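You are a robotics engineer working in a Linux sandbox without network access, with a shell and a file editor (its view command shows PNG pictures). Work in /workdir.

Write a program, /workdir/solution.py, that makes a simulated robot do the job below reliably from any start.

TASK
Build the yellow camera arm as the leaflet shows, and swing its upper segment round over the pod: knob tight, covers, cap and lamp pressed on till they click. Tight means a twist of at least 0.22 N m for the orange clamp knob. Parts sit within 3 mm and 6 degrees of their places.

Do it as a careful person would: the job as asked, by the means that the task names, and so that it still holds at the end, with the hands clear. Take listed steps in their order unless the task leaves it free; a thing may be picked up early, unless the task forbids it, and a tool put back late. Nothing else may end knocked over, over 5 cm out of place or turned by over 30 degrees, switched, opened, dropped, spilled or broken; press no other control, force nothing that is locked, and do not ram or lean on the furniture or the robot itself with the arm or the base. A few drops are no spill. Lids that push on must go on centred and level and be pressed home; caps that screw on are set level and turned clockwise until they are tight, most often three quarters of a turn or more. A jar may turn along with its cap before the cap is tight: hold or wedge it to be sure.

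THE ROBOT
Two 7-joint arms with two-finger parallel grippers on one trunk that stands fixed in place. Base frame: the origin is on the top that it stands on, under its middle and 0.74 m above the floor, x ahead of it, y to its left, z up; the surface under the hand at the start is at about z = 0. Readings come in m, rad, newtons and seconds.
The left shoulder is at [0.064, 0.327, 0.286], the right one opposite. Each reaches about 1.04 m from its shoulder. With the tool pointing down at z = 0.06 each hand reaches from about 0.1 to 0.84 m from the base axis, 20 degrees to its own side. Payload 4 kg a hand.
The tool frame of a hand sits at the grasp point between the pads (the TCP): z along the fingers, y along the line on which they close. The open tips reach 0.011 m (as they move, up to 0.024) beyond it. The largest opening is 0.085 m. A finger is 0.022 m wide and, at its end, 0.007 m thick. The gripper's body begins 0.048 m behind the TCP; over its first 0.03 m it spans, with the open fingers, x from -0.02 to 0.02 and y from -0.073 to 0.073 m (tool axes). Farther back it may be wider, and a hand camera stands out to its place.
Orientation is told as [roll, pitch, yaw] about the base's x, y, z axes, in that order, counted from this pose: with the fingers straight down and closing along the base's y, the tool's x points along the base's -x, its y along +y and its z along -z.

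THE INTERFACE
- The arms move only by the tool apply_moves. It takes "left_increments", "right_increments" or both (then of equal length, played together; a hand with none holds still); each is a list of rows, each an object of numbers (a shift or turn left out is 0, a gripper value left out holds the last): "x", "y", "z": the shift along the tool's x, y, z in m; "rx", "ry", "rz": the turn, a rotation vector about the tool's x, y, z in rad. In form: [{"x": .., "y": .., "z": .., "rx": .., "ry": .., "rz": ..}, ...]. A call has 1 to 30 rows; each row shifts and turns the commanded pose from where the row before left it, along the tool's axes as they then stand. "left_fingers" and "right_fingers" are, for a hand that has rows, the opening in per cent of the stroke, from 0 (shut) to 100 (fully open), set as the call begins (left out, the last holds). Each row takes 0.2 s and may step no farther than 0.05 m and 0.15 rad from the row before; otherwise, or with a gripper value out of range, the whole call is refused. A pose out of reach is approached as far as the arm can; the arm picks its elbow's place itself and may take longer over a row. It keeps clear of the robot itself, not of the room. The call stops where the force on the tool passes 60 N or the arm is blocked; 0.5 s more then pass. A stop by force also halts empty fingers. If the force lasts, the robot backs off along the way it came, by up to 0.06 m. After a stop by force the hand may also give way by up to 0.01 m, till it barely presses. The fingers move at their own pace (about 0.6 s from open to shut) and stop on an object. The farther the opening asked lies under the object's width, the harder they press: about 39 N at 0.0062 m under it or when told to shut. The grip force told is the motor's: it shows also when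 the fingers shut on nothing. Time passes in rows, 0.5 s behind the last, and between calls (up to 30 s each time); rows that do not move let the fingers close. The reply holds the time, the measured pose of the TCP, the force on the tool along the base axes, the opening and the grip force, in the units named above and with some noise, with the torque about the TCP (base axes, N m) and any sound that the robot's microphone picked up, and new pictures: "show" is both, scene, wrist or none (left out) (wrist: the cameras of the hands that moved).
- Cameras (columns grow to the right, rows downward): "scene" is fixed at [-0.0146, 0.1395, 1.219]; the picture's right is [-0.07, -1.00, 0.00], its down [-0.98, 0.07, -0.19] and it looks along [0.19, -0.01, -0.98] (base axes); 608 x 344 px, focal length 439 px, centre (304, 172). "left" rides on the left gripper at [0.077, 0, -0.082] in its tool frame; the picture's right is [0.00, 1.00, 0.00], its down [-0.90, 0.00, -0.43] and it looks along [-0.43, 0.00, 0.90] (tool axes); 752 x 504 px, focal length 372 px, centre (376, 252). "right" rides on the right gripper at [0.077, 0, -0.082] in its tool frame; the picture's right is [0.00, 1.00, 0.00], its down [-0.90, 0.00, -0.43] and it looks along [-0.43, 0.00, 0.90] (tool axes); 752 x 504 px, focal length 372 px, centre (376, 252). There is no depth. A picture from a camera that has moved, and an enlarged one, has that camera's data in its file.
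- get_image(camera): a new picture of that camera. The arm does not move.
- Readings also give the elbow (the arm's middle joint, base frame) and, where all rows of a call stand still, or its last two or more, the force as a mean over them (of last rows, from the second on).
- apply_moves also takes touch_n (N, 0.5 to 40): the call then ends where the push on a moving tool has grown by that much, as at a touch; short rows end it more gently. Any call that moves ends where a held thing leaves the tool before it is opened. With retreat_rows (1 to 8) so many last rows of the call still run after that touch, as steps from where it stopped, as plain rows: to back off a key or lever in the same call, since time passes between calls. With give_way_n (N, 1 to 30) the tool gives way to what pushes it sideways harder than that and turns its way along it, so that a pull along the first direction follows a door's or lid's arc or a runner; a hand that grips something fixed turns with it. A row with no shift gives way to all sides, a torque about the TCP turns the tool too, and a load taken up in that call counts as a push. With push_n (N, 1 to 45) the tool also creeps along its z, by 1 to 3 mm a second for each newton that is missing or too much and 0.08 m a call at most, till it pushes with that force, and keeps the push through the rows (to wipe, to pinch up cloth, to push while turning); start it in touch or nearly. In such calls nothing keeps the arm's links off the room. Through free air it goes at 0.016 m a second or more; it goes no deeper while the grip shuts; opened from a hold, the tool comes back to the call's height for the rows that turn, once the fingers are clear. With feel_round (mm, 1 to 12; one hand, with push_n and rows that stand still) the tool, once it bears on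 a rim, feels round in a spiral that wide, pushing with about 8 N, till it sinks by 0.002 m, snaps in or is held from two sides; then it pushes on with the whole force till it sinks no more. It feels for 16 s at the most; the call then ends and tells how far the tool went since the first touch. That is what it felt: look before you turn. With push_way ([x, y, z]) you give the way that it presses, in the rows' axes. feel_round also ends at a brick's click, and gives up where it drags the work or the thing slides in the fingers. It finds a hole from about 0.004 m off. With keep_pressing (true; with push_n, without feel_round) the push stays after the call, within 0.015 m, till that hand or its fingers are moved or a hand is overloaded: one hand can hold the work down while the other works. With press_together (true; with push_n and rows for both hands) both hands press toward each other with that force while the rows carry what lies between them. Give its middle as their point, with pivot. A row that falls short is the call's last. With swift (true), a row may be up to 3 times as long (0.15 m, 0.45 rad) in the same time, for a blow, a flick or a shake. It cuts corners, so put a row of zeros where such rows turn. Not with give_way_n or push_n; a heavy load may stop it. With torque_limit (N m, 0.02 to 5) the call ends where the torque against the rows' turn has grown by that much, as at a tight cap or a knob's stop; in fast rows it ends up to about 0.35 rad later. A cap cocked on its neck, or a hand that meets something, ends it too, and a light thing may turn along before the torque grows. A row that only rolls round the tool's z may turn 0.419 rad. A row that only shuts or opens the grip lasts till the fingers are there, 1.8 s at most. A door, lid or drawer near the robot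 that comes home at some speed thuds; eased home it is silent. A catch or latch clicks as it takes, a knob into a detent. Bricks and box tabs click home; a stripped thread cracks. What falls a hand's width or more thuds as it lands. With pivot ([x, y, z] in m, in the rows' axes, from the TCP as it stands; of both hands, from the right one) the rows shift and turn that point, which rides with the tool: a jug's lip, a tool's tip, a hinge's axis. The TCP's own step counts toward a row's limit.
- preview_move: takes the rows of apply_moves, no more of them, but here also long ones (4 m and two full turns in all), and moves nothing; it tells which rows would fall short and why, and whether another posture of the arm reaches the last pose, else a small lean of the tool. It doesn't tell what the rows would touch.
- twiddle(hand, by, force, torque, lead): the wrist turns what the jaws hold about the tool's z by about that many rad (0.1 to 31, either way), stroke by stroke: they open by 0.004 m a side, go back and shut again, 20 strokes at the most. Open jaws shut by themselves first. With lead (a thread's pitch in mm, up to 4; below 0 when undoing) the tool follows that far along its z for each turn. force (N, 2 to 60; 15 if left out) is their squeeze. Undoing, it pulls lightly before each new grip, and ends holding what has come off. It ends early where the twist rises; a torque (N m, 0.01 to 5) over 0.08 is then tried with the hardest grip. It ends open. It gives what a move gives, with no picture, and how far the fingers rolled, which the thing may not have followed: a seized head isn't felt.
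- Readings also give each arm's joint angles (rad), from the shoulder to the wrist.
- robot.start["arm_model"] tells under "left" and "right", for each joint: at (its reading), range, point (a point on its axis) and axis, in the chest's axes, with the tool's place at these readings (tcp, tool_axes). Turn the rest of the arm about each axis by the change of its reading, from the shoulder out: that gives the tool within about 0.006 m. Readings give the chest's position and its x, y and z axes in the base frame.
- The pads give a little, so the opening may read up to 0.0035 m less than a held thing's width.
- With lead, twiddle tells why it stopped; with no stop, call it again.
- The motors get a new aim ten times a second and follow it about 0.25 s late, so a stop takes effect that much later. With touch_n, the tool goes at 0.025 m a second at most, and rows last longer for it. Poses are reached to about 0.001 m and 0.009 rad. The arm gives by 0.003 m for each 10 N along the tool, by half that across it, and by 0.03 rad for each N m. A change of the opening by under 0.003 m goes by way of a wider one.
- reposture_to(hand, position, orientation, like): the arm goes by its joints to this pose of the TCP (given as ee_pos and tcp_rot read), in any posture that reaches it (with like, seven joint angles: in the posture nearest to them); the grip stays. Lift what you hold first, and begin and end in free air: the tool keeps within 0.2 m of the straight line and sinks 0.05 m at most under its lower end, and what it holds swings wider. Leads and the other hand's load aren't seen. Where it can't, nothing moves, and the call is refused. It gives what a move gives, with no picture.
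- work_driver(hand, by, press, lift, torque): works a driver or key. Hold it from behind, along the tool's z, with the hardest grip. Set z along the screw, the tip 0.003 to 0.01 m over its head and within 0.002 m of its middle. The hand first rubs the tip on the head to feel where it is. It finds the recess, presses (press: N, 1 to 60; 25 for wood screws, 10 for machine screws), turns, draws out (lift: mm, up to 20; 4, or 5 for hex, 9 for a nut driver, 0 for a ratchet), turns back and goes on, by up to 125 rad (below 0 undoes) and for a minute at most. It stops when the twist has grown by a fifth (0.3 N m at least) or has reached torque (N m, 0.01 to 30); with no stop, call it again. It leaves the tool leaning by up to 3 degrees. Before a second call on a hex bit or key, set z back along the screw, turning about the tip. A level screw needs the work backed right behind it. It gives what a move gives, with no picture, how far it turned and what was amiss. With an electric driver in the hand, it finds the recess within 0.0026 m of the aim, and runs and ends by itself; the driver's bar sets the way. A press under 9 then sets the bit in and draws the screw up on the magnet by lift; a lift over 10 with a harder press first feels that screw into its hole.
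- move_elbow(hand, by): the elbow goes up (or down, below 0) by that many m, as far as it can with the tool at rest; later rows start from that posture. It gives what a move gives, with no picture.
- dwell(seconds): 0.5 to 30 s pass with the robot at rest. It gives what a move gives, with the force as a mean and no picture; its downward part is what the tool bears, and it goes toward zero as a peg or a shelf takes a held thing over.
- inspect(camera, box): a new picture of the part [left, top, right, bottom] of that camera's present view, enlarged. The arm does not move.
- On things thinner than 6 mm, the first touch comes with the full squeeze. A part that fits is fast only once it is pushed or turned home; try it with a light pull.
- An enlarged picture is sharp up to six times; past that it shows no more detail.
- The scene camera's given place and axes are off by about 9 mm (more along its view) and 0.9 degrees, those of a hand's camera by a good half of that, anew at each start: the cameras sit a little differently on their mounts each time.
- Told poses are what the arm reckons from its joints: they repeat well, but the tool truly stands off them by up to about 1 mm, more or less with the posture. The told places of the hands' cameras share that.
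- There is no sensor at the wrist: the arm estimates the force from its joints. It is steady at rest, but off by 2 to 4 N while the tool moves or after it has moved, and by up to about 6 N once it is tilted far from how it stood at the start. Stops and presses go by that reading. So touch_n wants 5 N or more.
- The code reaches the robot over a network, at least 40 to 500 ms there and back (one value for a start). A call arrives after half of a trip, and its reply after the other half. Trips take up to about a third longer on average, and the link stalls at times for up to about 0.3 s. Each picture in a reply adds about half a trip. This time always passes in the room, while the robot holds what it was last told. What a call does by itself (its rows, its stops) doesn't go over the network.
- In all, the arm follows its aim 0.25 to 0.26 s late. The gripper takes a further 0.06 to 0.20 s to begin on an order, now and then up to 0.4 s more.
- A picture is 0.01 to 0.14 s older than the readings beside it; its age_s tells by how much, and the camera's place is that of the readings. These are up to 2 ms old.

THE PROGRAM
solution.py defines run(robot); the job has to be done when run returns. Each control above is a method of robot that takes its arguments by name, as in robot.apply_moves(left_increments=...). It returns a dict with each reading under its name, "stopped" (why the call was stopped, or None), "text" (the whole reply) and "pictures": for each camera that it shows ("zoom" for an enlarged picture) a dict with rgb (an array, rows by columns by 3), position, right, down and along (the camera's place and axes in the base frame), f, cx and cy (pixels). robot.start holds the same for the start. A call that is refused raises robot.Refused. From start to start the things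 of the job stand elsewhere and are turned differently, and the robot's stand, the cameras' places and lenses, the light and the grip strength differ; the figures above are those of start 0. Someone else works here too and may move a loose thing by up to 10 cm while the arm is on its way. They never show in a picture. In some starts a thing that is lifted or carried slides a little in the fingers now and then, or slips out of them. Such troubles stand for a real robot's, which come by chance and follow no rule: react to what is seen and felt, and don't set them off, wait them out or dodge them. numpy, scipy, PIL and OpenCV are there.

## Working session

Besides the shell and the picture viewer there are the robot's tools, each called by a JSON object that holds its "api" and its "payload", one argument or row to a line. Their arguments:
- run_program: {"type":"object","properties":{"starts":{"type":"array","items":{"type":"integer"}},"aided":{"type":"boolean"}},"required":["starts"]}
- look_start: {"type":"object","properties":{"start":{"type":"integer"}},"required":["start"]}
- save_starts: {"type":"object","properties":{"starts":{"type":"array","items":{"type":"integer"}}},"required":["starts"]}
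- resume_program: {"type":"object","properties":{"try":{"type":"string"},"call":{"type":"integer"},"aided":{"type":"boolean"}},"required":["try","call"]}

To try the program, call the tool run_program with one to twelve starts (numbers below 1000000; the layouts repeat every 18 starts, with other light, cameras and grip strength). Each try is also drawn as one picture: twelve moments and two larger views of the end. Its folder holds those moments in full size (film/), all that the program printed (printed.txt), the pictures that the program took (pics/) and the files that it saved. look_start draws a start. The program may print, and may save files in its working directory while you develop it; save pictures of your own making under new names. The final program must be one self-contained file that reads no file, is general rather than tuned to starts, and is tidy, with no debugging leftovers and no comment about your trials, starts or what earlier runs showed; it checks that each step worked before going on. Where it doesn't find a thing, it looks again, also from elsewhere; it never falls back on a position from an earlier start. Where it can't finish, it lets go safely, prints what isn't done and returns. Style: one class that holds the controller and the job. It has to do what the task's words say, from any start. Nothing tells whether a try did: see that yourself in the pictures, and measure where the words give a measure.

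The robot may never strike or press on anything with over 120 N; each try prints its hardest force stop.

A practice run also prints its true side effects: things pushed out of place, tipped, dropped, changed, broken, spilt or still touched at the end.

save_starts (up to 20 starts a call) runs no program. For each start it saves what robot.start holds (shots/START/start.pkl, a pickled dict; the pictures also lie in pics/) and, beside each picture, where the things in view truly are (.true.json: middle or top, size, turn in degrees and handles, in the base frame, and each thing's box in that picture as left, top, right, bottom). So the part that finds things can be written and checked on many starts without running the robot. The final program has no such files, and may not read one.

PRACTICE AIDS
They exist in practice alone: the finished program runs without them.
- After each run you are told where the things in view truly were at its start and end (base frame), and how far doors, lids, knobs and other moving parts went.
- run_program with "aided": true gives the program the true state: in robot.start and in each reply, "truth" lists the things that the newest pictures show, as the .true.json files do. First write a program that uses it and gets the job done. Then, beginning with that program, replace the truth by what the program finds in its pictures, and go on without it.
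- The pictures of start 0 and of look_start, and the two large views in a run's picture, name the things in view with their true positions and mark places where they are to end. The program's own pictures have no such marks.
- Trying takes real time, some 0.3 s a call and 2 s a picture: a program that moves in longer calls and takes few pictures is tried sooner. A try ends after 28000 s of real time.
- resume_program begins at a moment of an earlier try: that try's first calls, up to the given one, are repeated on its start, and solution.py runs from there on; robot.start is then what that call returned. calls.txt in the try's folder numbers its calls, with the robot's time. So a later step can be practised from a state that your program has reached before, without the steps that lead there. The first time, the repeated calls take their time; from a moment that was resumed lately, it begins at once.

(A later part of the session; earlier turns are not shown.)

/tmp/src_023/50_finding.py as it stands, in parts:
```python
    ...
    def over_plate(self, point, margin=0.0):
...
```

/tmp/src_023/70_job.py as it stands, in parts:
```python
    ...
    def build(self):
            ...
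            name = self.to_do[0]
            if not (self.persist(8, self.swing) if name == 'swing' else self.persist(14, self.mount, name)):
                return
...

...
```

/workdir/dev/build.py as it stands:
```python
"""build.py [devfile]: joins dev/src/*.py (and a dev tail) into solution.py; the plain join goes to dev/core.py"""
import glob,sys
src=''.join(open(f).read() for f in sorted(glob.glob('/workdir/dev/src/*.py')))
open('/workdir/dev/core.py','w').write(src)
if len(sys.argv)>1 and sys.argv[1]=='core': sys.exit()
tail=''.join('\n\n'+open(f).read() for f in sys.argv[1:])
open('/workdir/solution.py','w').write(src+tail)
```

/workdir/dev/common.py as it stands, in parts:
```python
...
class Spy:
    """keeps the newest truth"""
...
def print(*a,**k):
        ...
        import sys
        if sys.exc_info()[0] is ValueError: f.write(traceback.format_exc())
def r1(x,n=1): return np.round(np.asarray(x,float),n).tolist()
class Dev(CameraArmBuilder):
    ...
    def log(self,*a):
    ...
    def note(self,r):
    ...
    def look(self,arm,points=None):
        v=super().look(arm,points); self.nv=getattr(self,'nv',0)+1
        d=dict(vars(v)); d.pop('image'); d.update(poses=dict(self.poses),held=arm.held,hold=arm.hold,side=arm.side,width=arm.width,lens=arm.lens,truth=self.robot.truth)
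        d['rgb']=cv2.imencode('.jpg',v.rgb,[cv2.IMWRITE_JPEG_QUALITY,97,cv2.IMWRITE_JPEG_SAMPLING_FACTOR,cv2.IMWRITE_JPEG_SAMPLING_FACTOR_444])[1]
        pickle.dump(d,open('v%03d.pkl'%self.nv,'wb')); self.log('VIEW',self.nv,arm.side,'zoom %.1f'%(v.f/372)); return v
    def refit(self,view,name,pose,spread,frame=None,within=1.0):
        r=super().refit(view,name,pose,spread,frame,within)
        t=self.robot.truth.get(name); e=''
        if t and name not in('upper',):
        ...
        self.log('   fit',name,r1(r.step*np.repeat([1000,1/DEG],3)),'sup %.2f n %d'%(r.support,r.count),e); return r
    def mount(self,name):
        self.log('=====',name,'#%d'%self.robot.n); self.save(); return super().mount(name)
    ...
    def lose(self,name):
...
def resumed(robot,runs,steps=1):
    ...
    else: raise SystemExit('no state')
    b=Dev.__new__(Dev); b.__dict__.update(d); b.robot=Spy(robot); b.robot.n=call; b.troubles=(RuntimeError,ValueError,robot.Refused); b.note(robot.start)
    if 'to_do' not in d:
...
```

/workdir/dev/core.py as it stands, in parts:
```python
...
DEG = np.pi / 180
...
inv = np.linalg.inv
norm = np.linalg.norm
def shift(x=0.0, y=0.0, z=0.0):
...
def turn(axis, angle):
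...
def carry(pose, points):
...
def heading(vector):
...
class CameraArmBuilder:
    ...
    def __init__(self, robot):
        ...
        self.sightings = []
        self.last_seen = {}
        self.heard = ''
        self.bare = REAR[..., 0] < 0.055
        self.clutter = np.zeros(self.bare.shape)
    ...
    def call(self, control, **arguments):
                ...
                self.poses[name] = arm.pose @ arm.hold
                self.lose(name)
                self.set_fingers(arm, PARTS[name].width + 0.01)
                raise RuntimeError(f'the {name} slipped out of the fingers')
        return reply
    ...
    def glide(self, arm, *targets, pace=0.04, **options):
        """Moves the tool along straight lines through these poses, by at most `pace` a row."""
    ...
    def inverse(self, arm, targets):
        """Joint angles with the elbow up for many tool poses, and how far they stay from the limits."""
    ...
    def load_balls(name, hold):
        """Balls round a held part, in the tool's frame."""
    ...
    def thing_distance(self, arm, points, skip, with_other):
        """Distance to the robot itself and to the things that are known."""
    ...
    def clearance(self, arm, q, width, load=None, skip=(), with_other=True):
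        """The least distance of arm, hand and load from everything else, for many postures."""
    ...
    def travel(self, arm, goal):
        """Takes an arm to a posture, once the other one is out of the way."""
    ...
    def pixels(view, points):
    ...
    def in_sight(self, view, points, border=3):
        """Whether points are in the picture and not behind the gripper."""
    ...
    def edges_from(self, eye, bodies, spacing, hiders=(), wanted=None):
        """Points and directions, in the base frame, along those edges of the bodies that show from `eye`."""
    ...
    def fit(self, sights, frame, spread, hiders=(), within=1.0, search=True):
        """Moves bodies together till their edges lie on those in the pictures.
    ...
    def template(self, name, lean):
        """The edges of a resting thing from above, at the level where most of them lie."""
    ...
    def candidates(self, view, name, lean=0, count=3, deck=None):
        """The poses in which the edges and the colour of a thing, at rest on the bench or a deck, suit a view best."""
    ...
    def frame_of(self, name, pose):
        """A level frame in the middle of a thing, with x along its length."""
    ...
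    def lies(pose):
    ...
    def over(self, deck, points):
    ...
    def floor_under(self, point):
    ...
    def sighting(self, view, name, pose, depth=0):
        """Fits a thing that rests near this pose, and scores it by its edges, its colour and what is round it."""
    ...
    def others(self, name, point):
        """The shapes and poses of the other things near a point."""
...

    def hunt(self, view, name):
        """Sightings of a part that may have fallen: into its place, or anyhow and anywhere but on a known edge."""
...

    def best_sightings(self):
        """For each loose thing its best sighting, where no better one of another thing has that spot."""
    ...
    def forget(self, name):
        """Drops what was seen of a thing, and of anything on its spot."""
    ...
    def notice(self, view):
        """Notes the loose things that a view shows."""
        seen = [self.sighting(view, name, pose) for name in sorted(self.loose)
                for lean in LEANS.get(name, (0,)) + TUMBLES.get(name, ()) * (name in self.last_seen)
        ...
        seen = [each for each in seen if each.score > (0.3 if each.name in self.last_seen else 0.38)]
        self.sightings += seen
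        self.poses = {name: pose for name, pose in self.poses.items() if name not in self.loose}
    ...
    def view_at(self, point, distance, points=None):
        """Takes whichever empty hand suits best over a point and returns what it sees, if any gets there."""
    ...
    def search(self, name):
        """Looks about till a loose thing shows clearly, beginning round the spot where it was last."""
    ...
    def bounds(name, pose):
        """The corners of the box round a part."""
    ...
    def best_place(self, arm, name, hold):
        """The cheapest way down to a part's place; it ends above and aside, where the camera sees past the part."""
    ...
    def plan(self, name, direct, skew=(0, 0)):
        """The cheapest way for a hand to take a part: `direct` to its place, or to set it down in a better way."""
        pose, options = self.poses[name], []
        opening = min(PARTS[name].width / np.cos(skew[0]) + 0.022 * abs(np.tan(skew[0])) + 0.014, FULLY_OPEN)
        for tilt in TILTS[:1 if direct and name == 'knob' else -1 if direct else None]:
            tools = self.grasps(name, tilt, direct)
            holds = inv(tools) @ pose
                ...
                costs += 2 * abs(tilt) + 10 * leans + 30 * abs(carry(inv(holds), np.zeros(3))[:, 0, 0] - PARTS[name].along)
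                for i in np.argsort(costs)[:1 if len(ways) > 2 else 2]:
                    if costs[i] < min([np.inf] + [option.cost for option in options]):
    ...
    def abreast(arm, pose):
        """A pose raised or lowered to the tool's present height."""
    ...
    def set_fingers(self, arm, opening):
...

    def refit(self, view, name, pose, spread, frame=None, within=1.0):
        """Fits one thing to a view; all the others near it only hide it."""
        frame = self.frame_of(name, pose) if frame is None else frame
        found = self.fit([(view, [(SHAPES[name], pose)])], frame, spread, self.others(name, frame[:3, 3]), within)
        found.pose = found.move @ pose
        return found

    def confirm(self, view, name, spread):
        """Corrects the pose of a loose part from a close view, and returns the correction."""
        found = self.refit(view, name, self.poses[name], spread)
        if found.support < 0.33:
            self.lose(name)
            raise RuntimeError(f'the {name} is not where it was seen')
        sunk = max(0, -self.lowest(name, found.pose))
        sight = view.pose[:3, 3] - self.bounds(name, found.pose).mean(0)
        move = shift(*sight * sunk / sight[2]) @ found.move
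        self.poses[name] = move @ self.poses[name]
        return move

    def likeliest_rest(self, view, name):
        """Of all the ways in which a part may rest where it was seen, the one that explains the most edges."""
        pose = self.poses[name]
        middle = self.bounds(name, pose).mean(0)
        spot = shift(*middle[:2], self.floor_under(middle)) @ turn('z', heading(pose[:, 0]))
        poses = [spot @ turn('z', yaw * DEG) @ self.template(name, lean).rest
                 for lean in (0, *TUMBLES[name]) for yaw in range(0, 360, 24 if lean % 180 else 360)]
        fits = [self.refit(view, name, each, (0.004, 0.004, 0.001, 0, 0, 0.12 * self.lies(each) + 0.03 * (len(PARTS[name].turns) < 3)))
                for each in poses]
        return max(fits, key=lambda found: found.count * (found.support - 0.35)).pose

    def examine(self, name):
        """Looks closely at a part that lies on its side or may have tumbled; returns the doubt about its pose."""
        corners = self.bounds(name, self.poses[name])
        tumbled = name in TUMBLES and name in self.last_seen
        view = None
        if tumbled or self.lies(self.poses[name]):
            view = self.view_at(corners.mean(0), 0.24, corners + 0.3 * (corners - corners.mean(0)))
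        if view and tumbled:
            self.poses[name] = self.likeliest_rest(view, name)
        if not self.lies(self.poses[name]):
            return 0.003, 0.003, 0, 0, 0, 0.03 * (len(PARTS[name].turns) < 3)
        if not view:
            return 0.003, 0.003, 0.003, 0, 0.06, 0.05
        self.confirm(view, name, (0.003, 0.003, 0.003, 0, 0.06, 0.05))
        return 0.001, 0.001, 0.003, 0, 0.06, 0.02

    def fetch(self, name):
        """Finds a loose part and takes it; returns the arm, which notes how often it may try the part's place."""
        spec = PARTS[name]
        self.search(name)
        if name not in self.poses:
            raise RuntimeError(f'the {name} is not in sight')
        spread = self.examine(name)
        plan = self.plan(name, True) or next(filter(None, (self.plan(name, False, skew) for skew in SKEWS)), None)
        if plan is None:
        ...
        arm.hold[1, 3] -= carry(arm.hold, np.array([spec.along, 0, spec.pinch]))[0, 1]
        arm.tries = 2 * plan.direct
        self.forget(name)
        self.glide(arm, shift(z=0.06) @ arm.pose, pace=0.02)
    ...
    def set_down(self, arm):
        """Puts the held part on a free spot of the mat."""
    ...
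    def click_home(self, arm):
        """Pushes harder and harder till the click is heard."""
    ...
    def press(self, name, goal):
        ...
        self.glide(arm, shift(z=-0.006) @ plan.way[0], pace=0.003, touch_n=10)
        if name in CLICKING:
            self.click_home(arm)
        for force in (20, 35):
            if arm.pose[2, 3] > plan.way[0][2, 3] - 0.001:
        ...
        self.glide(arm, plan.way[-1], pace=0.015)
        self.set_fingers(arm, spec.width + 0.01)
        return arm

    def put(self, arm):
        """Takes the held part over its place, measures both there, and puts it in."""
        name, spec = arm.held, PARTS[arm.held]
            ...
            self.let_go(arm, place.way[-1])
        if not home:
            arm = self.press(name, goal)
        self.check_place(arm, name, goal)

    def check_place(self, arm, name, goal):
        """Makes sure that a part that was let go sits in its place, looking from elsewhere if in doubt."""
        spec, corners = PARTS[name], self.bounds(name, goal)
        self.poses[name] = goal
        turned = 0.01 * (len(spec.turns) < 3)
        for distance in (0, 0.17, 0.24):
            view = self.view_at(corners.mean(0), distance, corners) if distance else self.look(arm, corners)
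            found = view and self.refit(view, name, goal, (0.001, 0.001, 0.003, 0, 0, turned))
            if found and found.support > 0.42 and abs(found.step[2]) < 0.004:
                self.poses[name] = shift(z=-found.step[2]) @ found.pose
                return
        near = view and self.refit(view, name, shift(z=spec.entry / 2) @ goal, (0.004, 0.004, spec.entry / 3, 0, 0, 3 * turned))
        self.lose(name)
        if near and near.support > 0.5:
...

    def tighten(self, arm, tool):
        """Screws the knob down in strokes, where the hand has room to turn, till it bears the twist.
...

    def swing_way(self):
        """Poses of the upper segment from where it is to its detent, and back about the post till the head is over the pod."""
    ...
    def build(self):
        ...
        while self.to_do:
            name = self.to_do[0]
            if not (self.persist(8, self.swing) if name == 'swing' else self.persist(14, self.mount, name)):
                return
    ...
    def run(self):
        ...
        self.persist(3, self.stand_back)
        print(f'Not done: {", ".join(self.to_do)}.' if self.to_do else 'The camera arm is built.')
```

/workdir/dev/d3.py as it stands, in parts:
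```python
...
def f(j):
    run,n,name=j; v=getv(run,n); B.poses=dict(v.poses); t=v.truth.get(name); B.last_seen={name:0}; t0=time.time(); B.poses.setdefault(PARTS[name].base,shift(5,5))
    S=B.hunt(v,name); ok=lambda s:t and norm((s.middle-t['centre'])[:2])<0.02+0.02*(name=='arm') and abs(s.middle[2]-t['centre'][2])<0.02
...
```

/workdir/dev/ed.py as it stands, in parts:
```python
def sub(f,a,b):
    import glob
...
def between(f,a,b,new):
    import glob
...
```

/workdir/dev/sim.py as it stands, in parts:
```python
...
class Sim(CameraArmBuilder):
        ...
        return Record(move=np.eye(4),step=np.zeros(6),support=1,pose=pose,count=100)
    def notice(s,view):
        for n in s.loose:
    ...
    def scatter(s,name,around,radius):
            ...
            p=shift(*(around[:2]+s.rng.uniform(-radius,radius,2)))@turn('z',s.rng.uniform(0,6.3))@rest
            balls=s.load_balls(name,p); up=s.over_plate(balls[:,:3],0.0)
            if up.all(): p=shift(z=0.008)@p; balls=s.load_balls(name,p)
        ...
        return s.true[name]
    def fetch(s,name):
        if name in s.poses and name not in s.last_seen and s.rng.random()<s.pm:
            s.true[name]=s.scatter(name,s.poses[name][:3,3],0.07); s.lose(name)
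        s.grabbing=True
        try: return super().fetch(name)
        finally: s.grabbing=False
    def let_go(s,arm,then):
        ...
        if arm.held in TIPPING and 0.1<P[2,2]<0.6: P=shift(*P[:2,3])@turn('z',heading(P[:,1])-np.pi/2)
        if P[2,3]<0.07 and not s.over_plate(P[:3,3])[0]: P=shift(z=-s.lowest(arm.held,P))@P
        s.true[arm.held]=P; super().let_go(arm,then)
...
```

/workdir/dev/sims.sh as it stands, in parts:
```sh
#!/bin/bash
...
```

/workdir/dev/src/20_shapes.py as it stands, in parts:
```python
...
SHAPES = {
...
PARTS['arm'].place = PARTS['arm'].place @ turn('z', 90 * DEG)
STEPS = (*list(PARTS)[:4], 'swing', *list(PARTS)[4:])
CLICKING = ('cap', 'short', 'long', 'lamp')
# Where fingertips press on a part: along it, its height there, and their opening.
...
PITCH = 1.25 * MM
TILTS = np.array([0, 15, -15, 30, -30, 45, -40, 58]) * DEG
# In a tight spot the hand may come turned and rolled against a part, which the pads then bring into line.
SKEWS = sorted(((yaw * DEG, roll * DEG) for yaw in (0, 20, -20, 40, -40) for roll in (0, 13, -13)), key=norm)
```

View /workdir/dev/t.png

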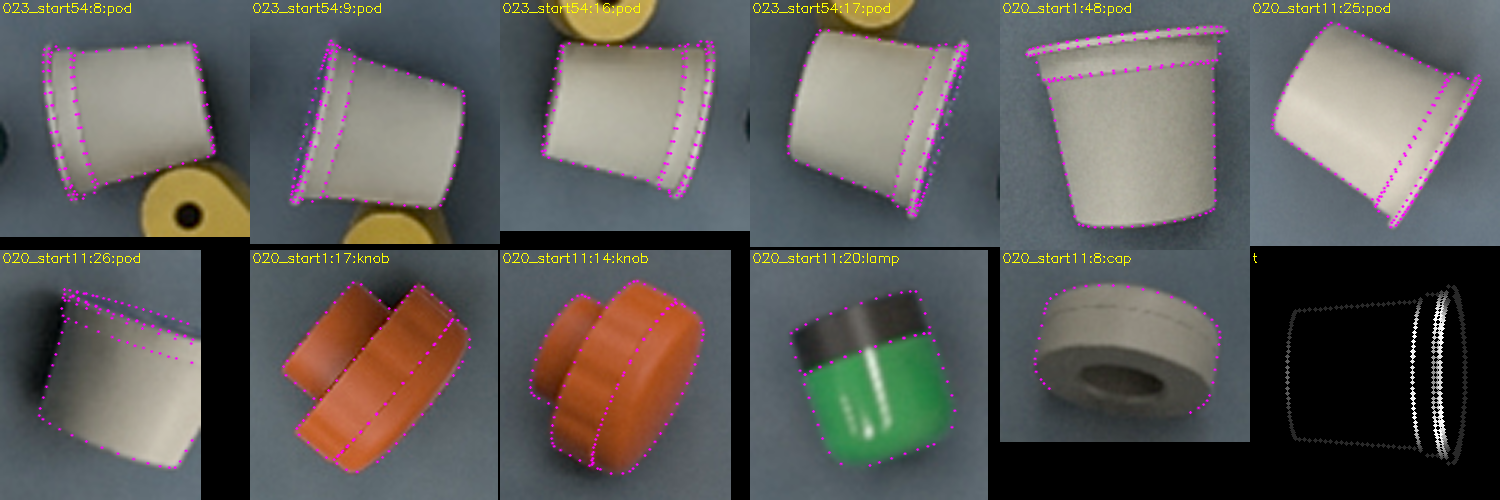

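```bash
cd /workdir/dev; python3 - <<'E'
from ed import *
between('60',"    def likeliest_rest(","    def fetch(",'''    def examine(self, name):
        """Finds a loose part, looks closely if it lies on its side or may have fallen, and returns the doubt about its pose."""
        self.search(name)
        if name not in self.poses:
            raise RuntimeError(f'the {name} is not in sight')
        corners = self.bounds(name, self.poses[name])
        tumbled = name in TUMBLES and name in self.last_seen and not self.at_place(name)
        view = None
        if tumbled or self.lies(self.poses[name]) or self.at_place(name):
            view = self.view_at(corners.mean(0), 0.24, corners + 0.3 * (corners - corners.mean(0)))
        if view and self.at_place(name):
            self.confirm(view, name, (0.002, 0.002, 0.003, 0, 0, 0.03 * (len(PARTS[name].turns) < 3)))
        if view and tumbled:
            self.poses[name] = self.likeliest_rest(view, name, self.poses[name])
        if not self.lies(self.poses[name]):
            return 0.003, 0.003, 0, 0, 0, 0.03 * (len(PARTS[name].turns) < 3)
        if not view:
            return 0.003, 0.003, 0.003, 0, 0.06, 0.05
        self.confirm(view, name, (0.003, 0.003, 0.003, 0, 0.06, 0.05))
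        return 0.001, 0.001, 0.003, 0, 0.06, 0.02

''')
between('60',"    def fetch(","        plan = self.plan(name, True)",'''    def fetch(self, name, spread):
        """Takes a loose part; returns the arm, which notes how often it may try the part's place."""
        spec = PARTS[name]
''')
between('60',"    def refit(","    def confirm(","")
between('50',"    def hunt(","    def best_sightings",'''    def refit(self, view, name, pose, spread, frame=None, within=1.0):
        """Fits one thing to a view; all the others near it only hide it."""
        frame = self.frame_of(name, pose) if frame is None else frame
        found = self.fit([(view, [(SHAPES[name], pose)])], frame, spread, self.others(name, frame[:3, 3]), within)
        found.pose = found.move @ pose
        return found

    def likeliest_rest(self, view, name, pose):
        """Of all the ways in which a part may rest where it was seen, the one that explains the most edges."""
        middle = self.bounds(name, pose).mean(0)
        spot = shift(*middle[:2], self.floor_under(middle)) @ turn('z', heading(pose[:, 0]))
        poses = [spot @ turn('z', yaw * DEG) @ self.template(name, lean).rest
                 for lean in (0, *TUMBLES[name]) for yaw in range(0, 360, 24 if lean % 180 else 360)]
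        fits = [self.refit(view, name, each, (0.004, 0.004, 0.001, 0, 0, 0.12 * self.lies(each) + 0.03 * (len(PARTS[name].turns) < 3)))
                for each in poses]
        return max(fits, key=lambda found: found.count * (found.support - 0.35)).pose

    def unexplained(self, view, name):
        """A view without the edges of all known things but one."""
        known = np.zeros(view.fresh.shape, 'f4')
        for other in self.poses.keys() - {name}:
            points = self.edges_from(view.pose[:3, 3], [(SHAPES[other], self.poses[other])], 0.002)[:, :3]
            columns, rows = np.round(self.pixels(view, points[self.in_sight(view, points)])).astype(int).T
            known[rows, columns] = 1
        return Record(**{**vars(view), 'fresh': 1 - cv2.dilate(known, cv2.getStructuringElement(cv2.MORPH_ELLIPSE, (7, 7)))})

    def place_of(self, name):
        return self.poses[PARTS[name].base] @ PARTS[name].place

    def at_place(self, name):
        """Whether a part stands upright in the mouth of its place, at whatever depth."""
        offset = (self.poses[name] - self.place_of(name))[:3, 3]
        return self.poses[name][2, 2] > 0.9 and norm(offset[:2]) < 0.005 and -0.005 < offset[2] < PARTS[name].entry

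    def hunt(self, view, name):
        """Sightings of a part that may have fallen: anyhow and anywhere within reach, or into its place."""
        masked, spec, spots = self.unexplained(view, name), PARTS[name], []
        seen = [self.sighting(masked, name, pose) for deck in (None, *self.poses.keys() & DECKS[1:])
                for lean in LEANS.get(name, (0,)) + TUMBLES.get(name, ())
                for pose in self.candidates(masked, name, lean, 2 if deck else 5, deck)]
        seen = [each for each in seen if self.thing_distance(self.arms[0], each.middle, self.loose, False) > 0
                and carry(inv(self.poses['rig']), each.middle)[0, 0] < 0.2]
        for each in sorted(seen, key=lambda sighting: -sighting.score):
            if name in TUMBLES and len(spots) < 3 and all(norm(each.middle - spot) > 0.025 for spot in spots):
                spots.append(each.middle)
                seen.append(self.sighting(masked, name, self.likeliest_rest(masked, name, each.pose)))
        seen += [self.sighting(view, name, shift(z=height) @ self.place_of(name), 0.002)
                 for height in np.arange(spec.proud, spec.entry, 0.008)]
        for each in seen:
            each.score *= 0.75 ** sum(each.score < 0.6 and norm(each.middle - spot) < 0.025 for spot in self.failures)
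        return seen

''')
between('50',"        seen = [self.sighting(view, name, pose) for name in sorted(self.loose)","        self.sightings += seen",'''        seen = [self.sighting(view, name, pose) for name in sorted(self.loose - self.last_seen.keys())
                for lean in LEANS.get(name, (0,)) for pose in self.candidates(view, name, lean)]
        seen = [each for each in seen if each.score > 0.38]
        seen += [each for name in self.loose & self.last_seen.keys() for each in self.hunt(view, name) if each.score > 0.3]
''')
sub('30',"        self.last_seen = {}\n","        self.last_seen = {}\n        self.failures = []\n")
E
python3 build.py core; sed -i "s/B.last_seen={name:0}; t0/B.last_seen={name:0}; B.loose={n for n in B.poses if n in PARTS and B.poses[n][2,3]<0.06}|{name}; t0/" d3.py; timeout 560 python3 d3.py | awk '{s=$0; split($0,a,"true "); split(a[2],b,"@"); split($0,c,"ph "); if (b[1]+0<0.6 || c[2]+0>0.35) print}'
```

```text
201 8 cap: 180 | true 0.62@0 | ph 0.36 [85, -421, 19]  1s
201 14 short: 180 | true 0.93@180 | ph 0.36 [-358, -81, 6]  0s
201 43 lamp: 94 | true 0.84@93 | ph 0.38 [180, 269, 12]  1s
2011 8 cap: 92 | true 0.43@91 | ph 0.06   1s
2011 14 knob: 85 | true 0.55@87 | ph 0.09   2s
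2011 26 pod: 81 | true 0.33@81 | ph 0.19   2s
2319 21 pin: 84 | true 0.63@84 | ph 0.36 [-118, 413, 7]  0s
2319 40 short: 180 | true None | ph 0.30 [90, -326, 6]  1s
2319 64 camera: 90 | true 0.76@90 | ph 0.38 [-175, 172, 44]  0s
2324 18 pin: 84 | true 0.74@84 | ph 0.36 [-163, 249, 7]  0s
2324 39 long: 0 | true 0.70@0 | ph 0.44 [22, 422, 6]  1s
2326 18 pin: 84 | true 0.60@84 | ph 0.40 [-213, -480, 7]  0s
2328 34 long: 0 | true 0.89@0 | ph 0.48 [-218, 65, 6]  1s
2329 14 arm: 0 | true 0.75@0 | ph 0.38 [-309, -343, 32]  1s
2354 9 pod: 80 | true 0.71@81 | ph 0.39 [99, -23, 22]  2s
2354 72 short: 0 | true 0.84@0 | ph 0.39 [108, -169, 6]  1s
2354 73 short: 0 | true 0.90@0 | ph 0.36 [-536, -232, 6]  1s
2354 80 short: 0 | true 0.00@0 | ph 0.29 [108, -16, 6]  1s
2354 81 short: 0 | true 0.00@0 | ph 0.14   1s
```

```bash
cd /workdir/dev; python3 - <<'E'
from ed import *
sub('20',"STEPS = (*list(PARTS)[:4], 'swing', *list(PARTS)[4:])\n","""# The leaflet's order; the swing is checked once more before the knob clamps the yellow arm.
STEPS = tuple('pod ring arm pin swing washer swing knob cap short long sleeve camera lamp'.split())
""")
sub('20',"TILTS = np.array([0, 15, -15, 30, -30, 45, -40, 58]) * DEG\n","""# Tilts of the hand, and how many of them serve to move a part and to put it in, where that is fewer than usual.
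TILTS = np.array([0, 15, -15, 30, -30, 45, -40, 58]) * DEG
TILT_COUNTS = {'arm': (3, 3), 'knob': (8, 1)}
""")
sub('60',"TILTS[:1 if direct and name == 'knob' else -1 if direct else None]:","TILTS[:TILT_COUNTS.get(name, (8, 7))[direct]]:")
sub('60',"""        \"\"\"The cheapest way for a hand to take a part: `direct` to its place, or to set it down in a better way.\"\"\"
""","""        \"\"\"The cheapest way for a hand to take a part: `direct` to its place, or to set it down in a better way.

        The more tries have failed, the more the choice is left to chance, so that they are not just repeated.
        \"\"\"
""")
sub('60',"""                for i in np.argsort(costs)[:1 if""","""                costs += self.random.uniform(0, max(0, len(self.failures) - 1), len(costs))
                for i in np.argsort(costs)[:1 if""")
sub('50',"""    def notice(""","""    def failure(self, name, what):
        \"\"\"Loses a part, marks the spot as doubtful, and returns the error that tells why.\"\"\"
        self.lose(name)
        self.failures.append(self.last_seen[name])
        return RuntimeError(f'the {name} {what}')

    def notice(""")
sub('60',"""            self.lose(name)
            raise RuntimeError(f'the {name} is not where it was seen')
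""","""            raise self.failure(name, 'is not where it was seen')
""")
sub('60',"""            self.lose(name)
            raise RuntimeError(f'no hand can get at the {name}')
""","""            raise self.failure(name, 'is out of reach')
""")
sub('60',"""            self.lose(name)
            raise RuntimeError(f'the fingers missed the {name}')
""","""            raise self.failure(name, 'was missed')
""")
sub('60',"""            self.lose(name)
            raise RuntimeError('the knob did not get tight')
""","""            raise self.failure(name, 'did not get tight')
""")
sub('60',"""        self.search(name)
        if name not in self.poses:
""","""        if name in self.loose:
            self.search(name)
        if name not in self.poses:
""")
sub('60',"""        arm.tries = 2 * plan.direct
""","""        arm.tries, self.heard = 2 * plan.direct, ''
""")
sub('60',"""        self.heard = ''
        gap = ""","""        gap = """)
sub('60',"""        if name in CLICKING:
            self.click_home(arm)
        for force""","""        clicked = name not in CLICKING or self.click_home(arm)
        for force""")
sub('60',"""        self.set_fingers(arm, spec.width + 0.01)
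        return arm
""","""        self.set_fingers(arm, spec.width + 0.01)
        if not clicked:
            raise self.failure(name, 'did not click')
        return arm
""")
sub('60',"""        if not home:
            arm = self.press(name, goal)
        self.check_place(arm, name, goal)
""","""        self.check_place(arm if home else self.press(name, goal), name, goal)
""")
between('60',"    def check_place(","    def tighten(",'''    def check_place(self, arm, name, goal):
        """Makes sure that a part that was let go sits in its place; looks from elsewhere if this hand can't tell."""
        corners = self.bounds(name, goal)
        self.poses[name] = goal
        for distance in (0, 0.17, 0.24)[arm is None:]:
            view = self.view_at(corners.mean(0), distance, corners) if distance else self.look(arm, corners)
            found = view and self.refit(view, name, goal, (0.001, 0.001, 0.003, 0, 0, 0.01 * (len(PARTS[name].turns) < 3)))
            if found and found.support > 0.42 and abs(found.step[2]) < 0.004:
                self.poses[name] = shift(z=-found.step[2]) @ found.pose
                return
        raise self.failure(name, 'does not show in its place')

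''')
between('70',"    def mount(","    def swing_way(",'''    def leave_in_place(self, name):
        """Presses home a part that has dropped into its place; returns False if it has to be taken out again."""
        if name == 'knob' or not self.at_place(name):
            return False
        pose = self.poses[name]
        height = pose[2, 3] - self.place_of(name)[2, 3]
        if len(self.failures) % 2 if name in PRESS_SPOTS else height > 0.003:
            return False
        self.forget(name)
        self.poses[name], goal = pose, shift(z=-height) @ pose
        self.check_place(self.press(name, goal) if name in PRESS_SPOTS else None, name, goal)
        return True

    def mount(self, name):
        """One try at getting a part into its place, or else into a better pose; returns whether it is in."""
        arm = next((arm for arm in self.arms if arm.held), None)
        if arm is None:
            spread = self.examine(name)
            if self.leave_in_place(name):
                return True
            arm = self.fetch(name, spread)
        if not arm.tries:
            self.set_down(arm)
            return False
        arm.tries -= 1
        self.put(arm)
        return True

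''')
sub('70',"""            name = self.to_do[0]
""","""            name, self.failures, self.heard = self.to_do[0], [], ''
""")
sub('70','", ".join(self.to_do)','", ".join(dict.fromkeys(self.to_do))')
sub('sim.py',"up=s.over_plate(balls[:,:3],0.0)","up=s.over('rig',balls[:,:3])")
sub('sim.py',"s.over_plate(P[:3,3])[0]","s.over('rig',P[:3,3])[0]")
sub('sim.py',"""    def fetch(s,name):
        if name in s.poses and name not in s.last_seen and s.rng.random()<s.pm:
            s.true[name]=s.scatter(name,s.poses[name][:3,3],0.07); s.lose(name)
        s.grabbing=True
        try: return super().fetch(name)
""","""    def examine(s,name):
        if name in s.poses and name not in s.last_seen and s.rng.random()<s.pm:
            s.true[name]=s.scatter(name,s.poses[name][:3,3],0.07); s.lose(name)
        return super().examine(name)
    def likeliest_rest(s,view,name,pose): return pose
    def fetch(s,name,spread):
        s.grabbing=True
        try: return super().fetch(name,spread)
""")
sub('common.py',"b.troubles=(RuntimeError,ValueError,robot.Refused); b.note(robot.start)","b.troubles=(RuntimeError,ValueError,robot.Refused); b.note(robot.start); b.failures=[]")
sub('common.py',"""    def refit(self,view,name,pose,spread,frame=None,within=1.0):
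        r=super().refit(view,name,pose,spread,frame,within)
""","""    quiet=False
    def likeliest_rest(self,view,name,pose):
        self.quiet=True
        try: return super().likeliest_rest(view,name,pose)
        finally: self.quiet=False
    def refit(self,view,name,pose,spread,frame=None,within=1.0):
        r=super().refit(view,name,pose,spread,frame,within)
        if self.quiet: return r
""")
sub('common.py',"d=dict(vars(v)); d.pop('image');","d=dict(vars(v)); d.pop('image'); d.pop('fresh');")
sub('common.py',"if sys.exc_info()[0] is ValueError:","if sys.exc_info()[0] not in (None,RuntimeError):")
E
TO=550 ./sims.sh "0 1" "2 4"
```

```text
48
```

```bash
cd /workdir/dev; cat > t_d.py <<'E'
class Dropper(Dev):
    def put(self,arm):
        name=arm.held; rng=self.rng
        if name not in self.dropped:
            self.dropped.add(name)
            if rng.random()<(0.25 if name=='arm' else 0.45):
                place=self.best_place(arm,name,arm.hold)
                if place.cost<np.inf:
                    self.travel(arm,place.q[-1]); mode=rng.choice(['look','above','mid','mid'])
                    if mode=='above': self.glide(arm,self.abreast(arm,place.way[0]),place.way[3],pace=0.015)
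                    if mode=='mid':
                        for _ in range(20):
                            T=shift(*rng.uniform(-0.08,0.08,2),0.02)@arm.pose; q,sl=self.inverse(arm,T[None])
                            if sl[0]>0.1 and self.clearance(arm,q,arm.width,self.load_balls(name,arm.hold))[0]>0.02 and carry(inv(self.poses['rig']),T[:3,3])[0,0]<0.03:
                                self.travel(arm,q[0]); break
                    print('DROP',name,mode)
                    self.set_fingers(arm,PARTS[name].width+0.03)
        return super().put(arm)
def run(robot):
    b=Dropper(Spy(robot)); b.dropped=set(); b.rng=np.random.default_rng(int(robot.start['pictures']['left']['rgb'].sum()))
    try: b.run()
    except Exception as e:
        print('FAILED',repr(e)); b.log(traceback.format_exc())
    b.log('CPU %.0f'%time.process_time())
E
sed -i "s/self.persist(14, self.mount, name)/self.persist(14, self.mount, name)/" src/70_job.py; python3 build.py common.py t_d.py; rm -rf /tmp/src_024; cp -r src /tmp/src_024
```

```text
(no output)
```

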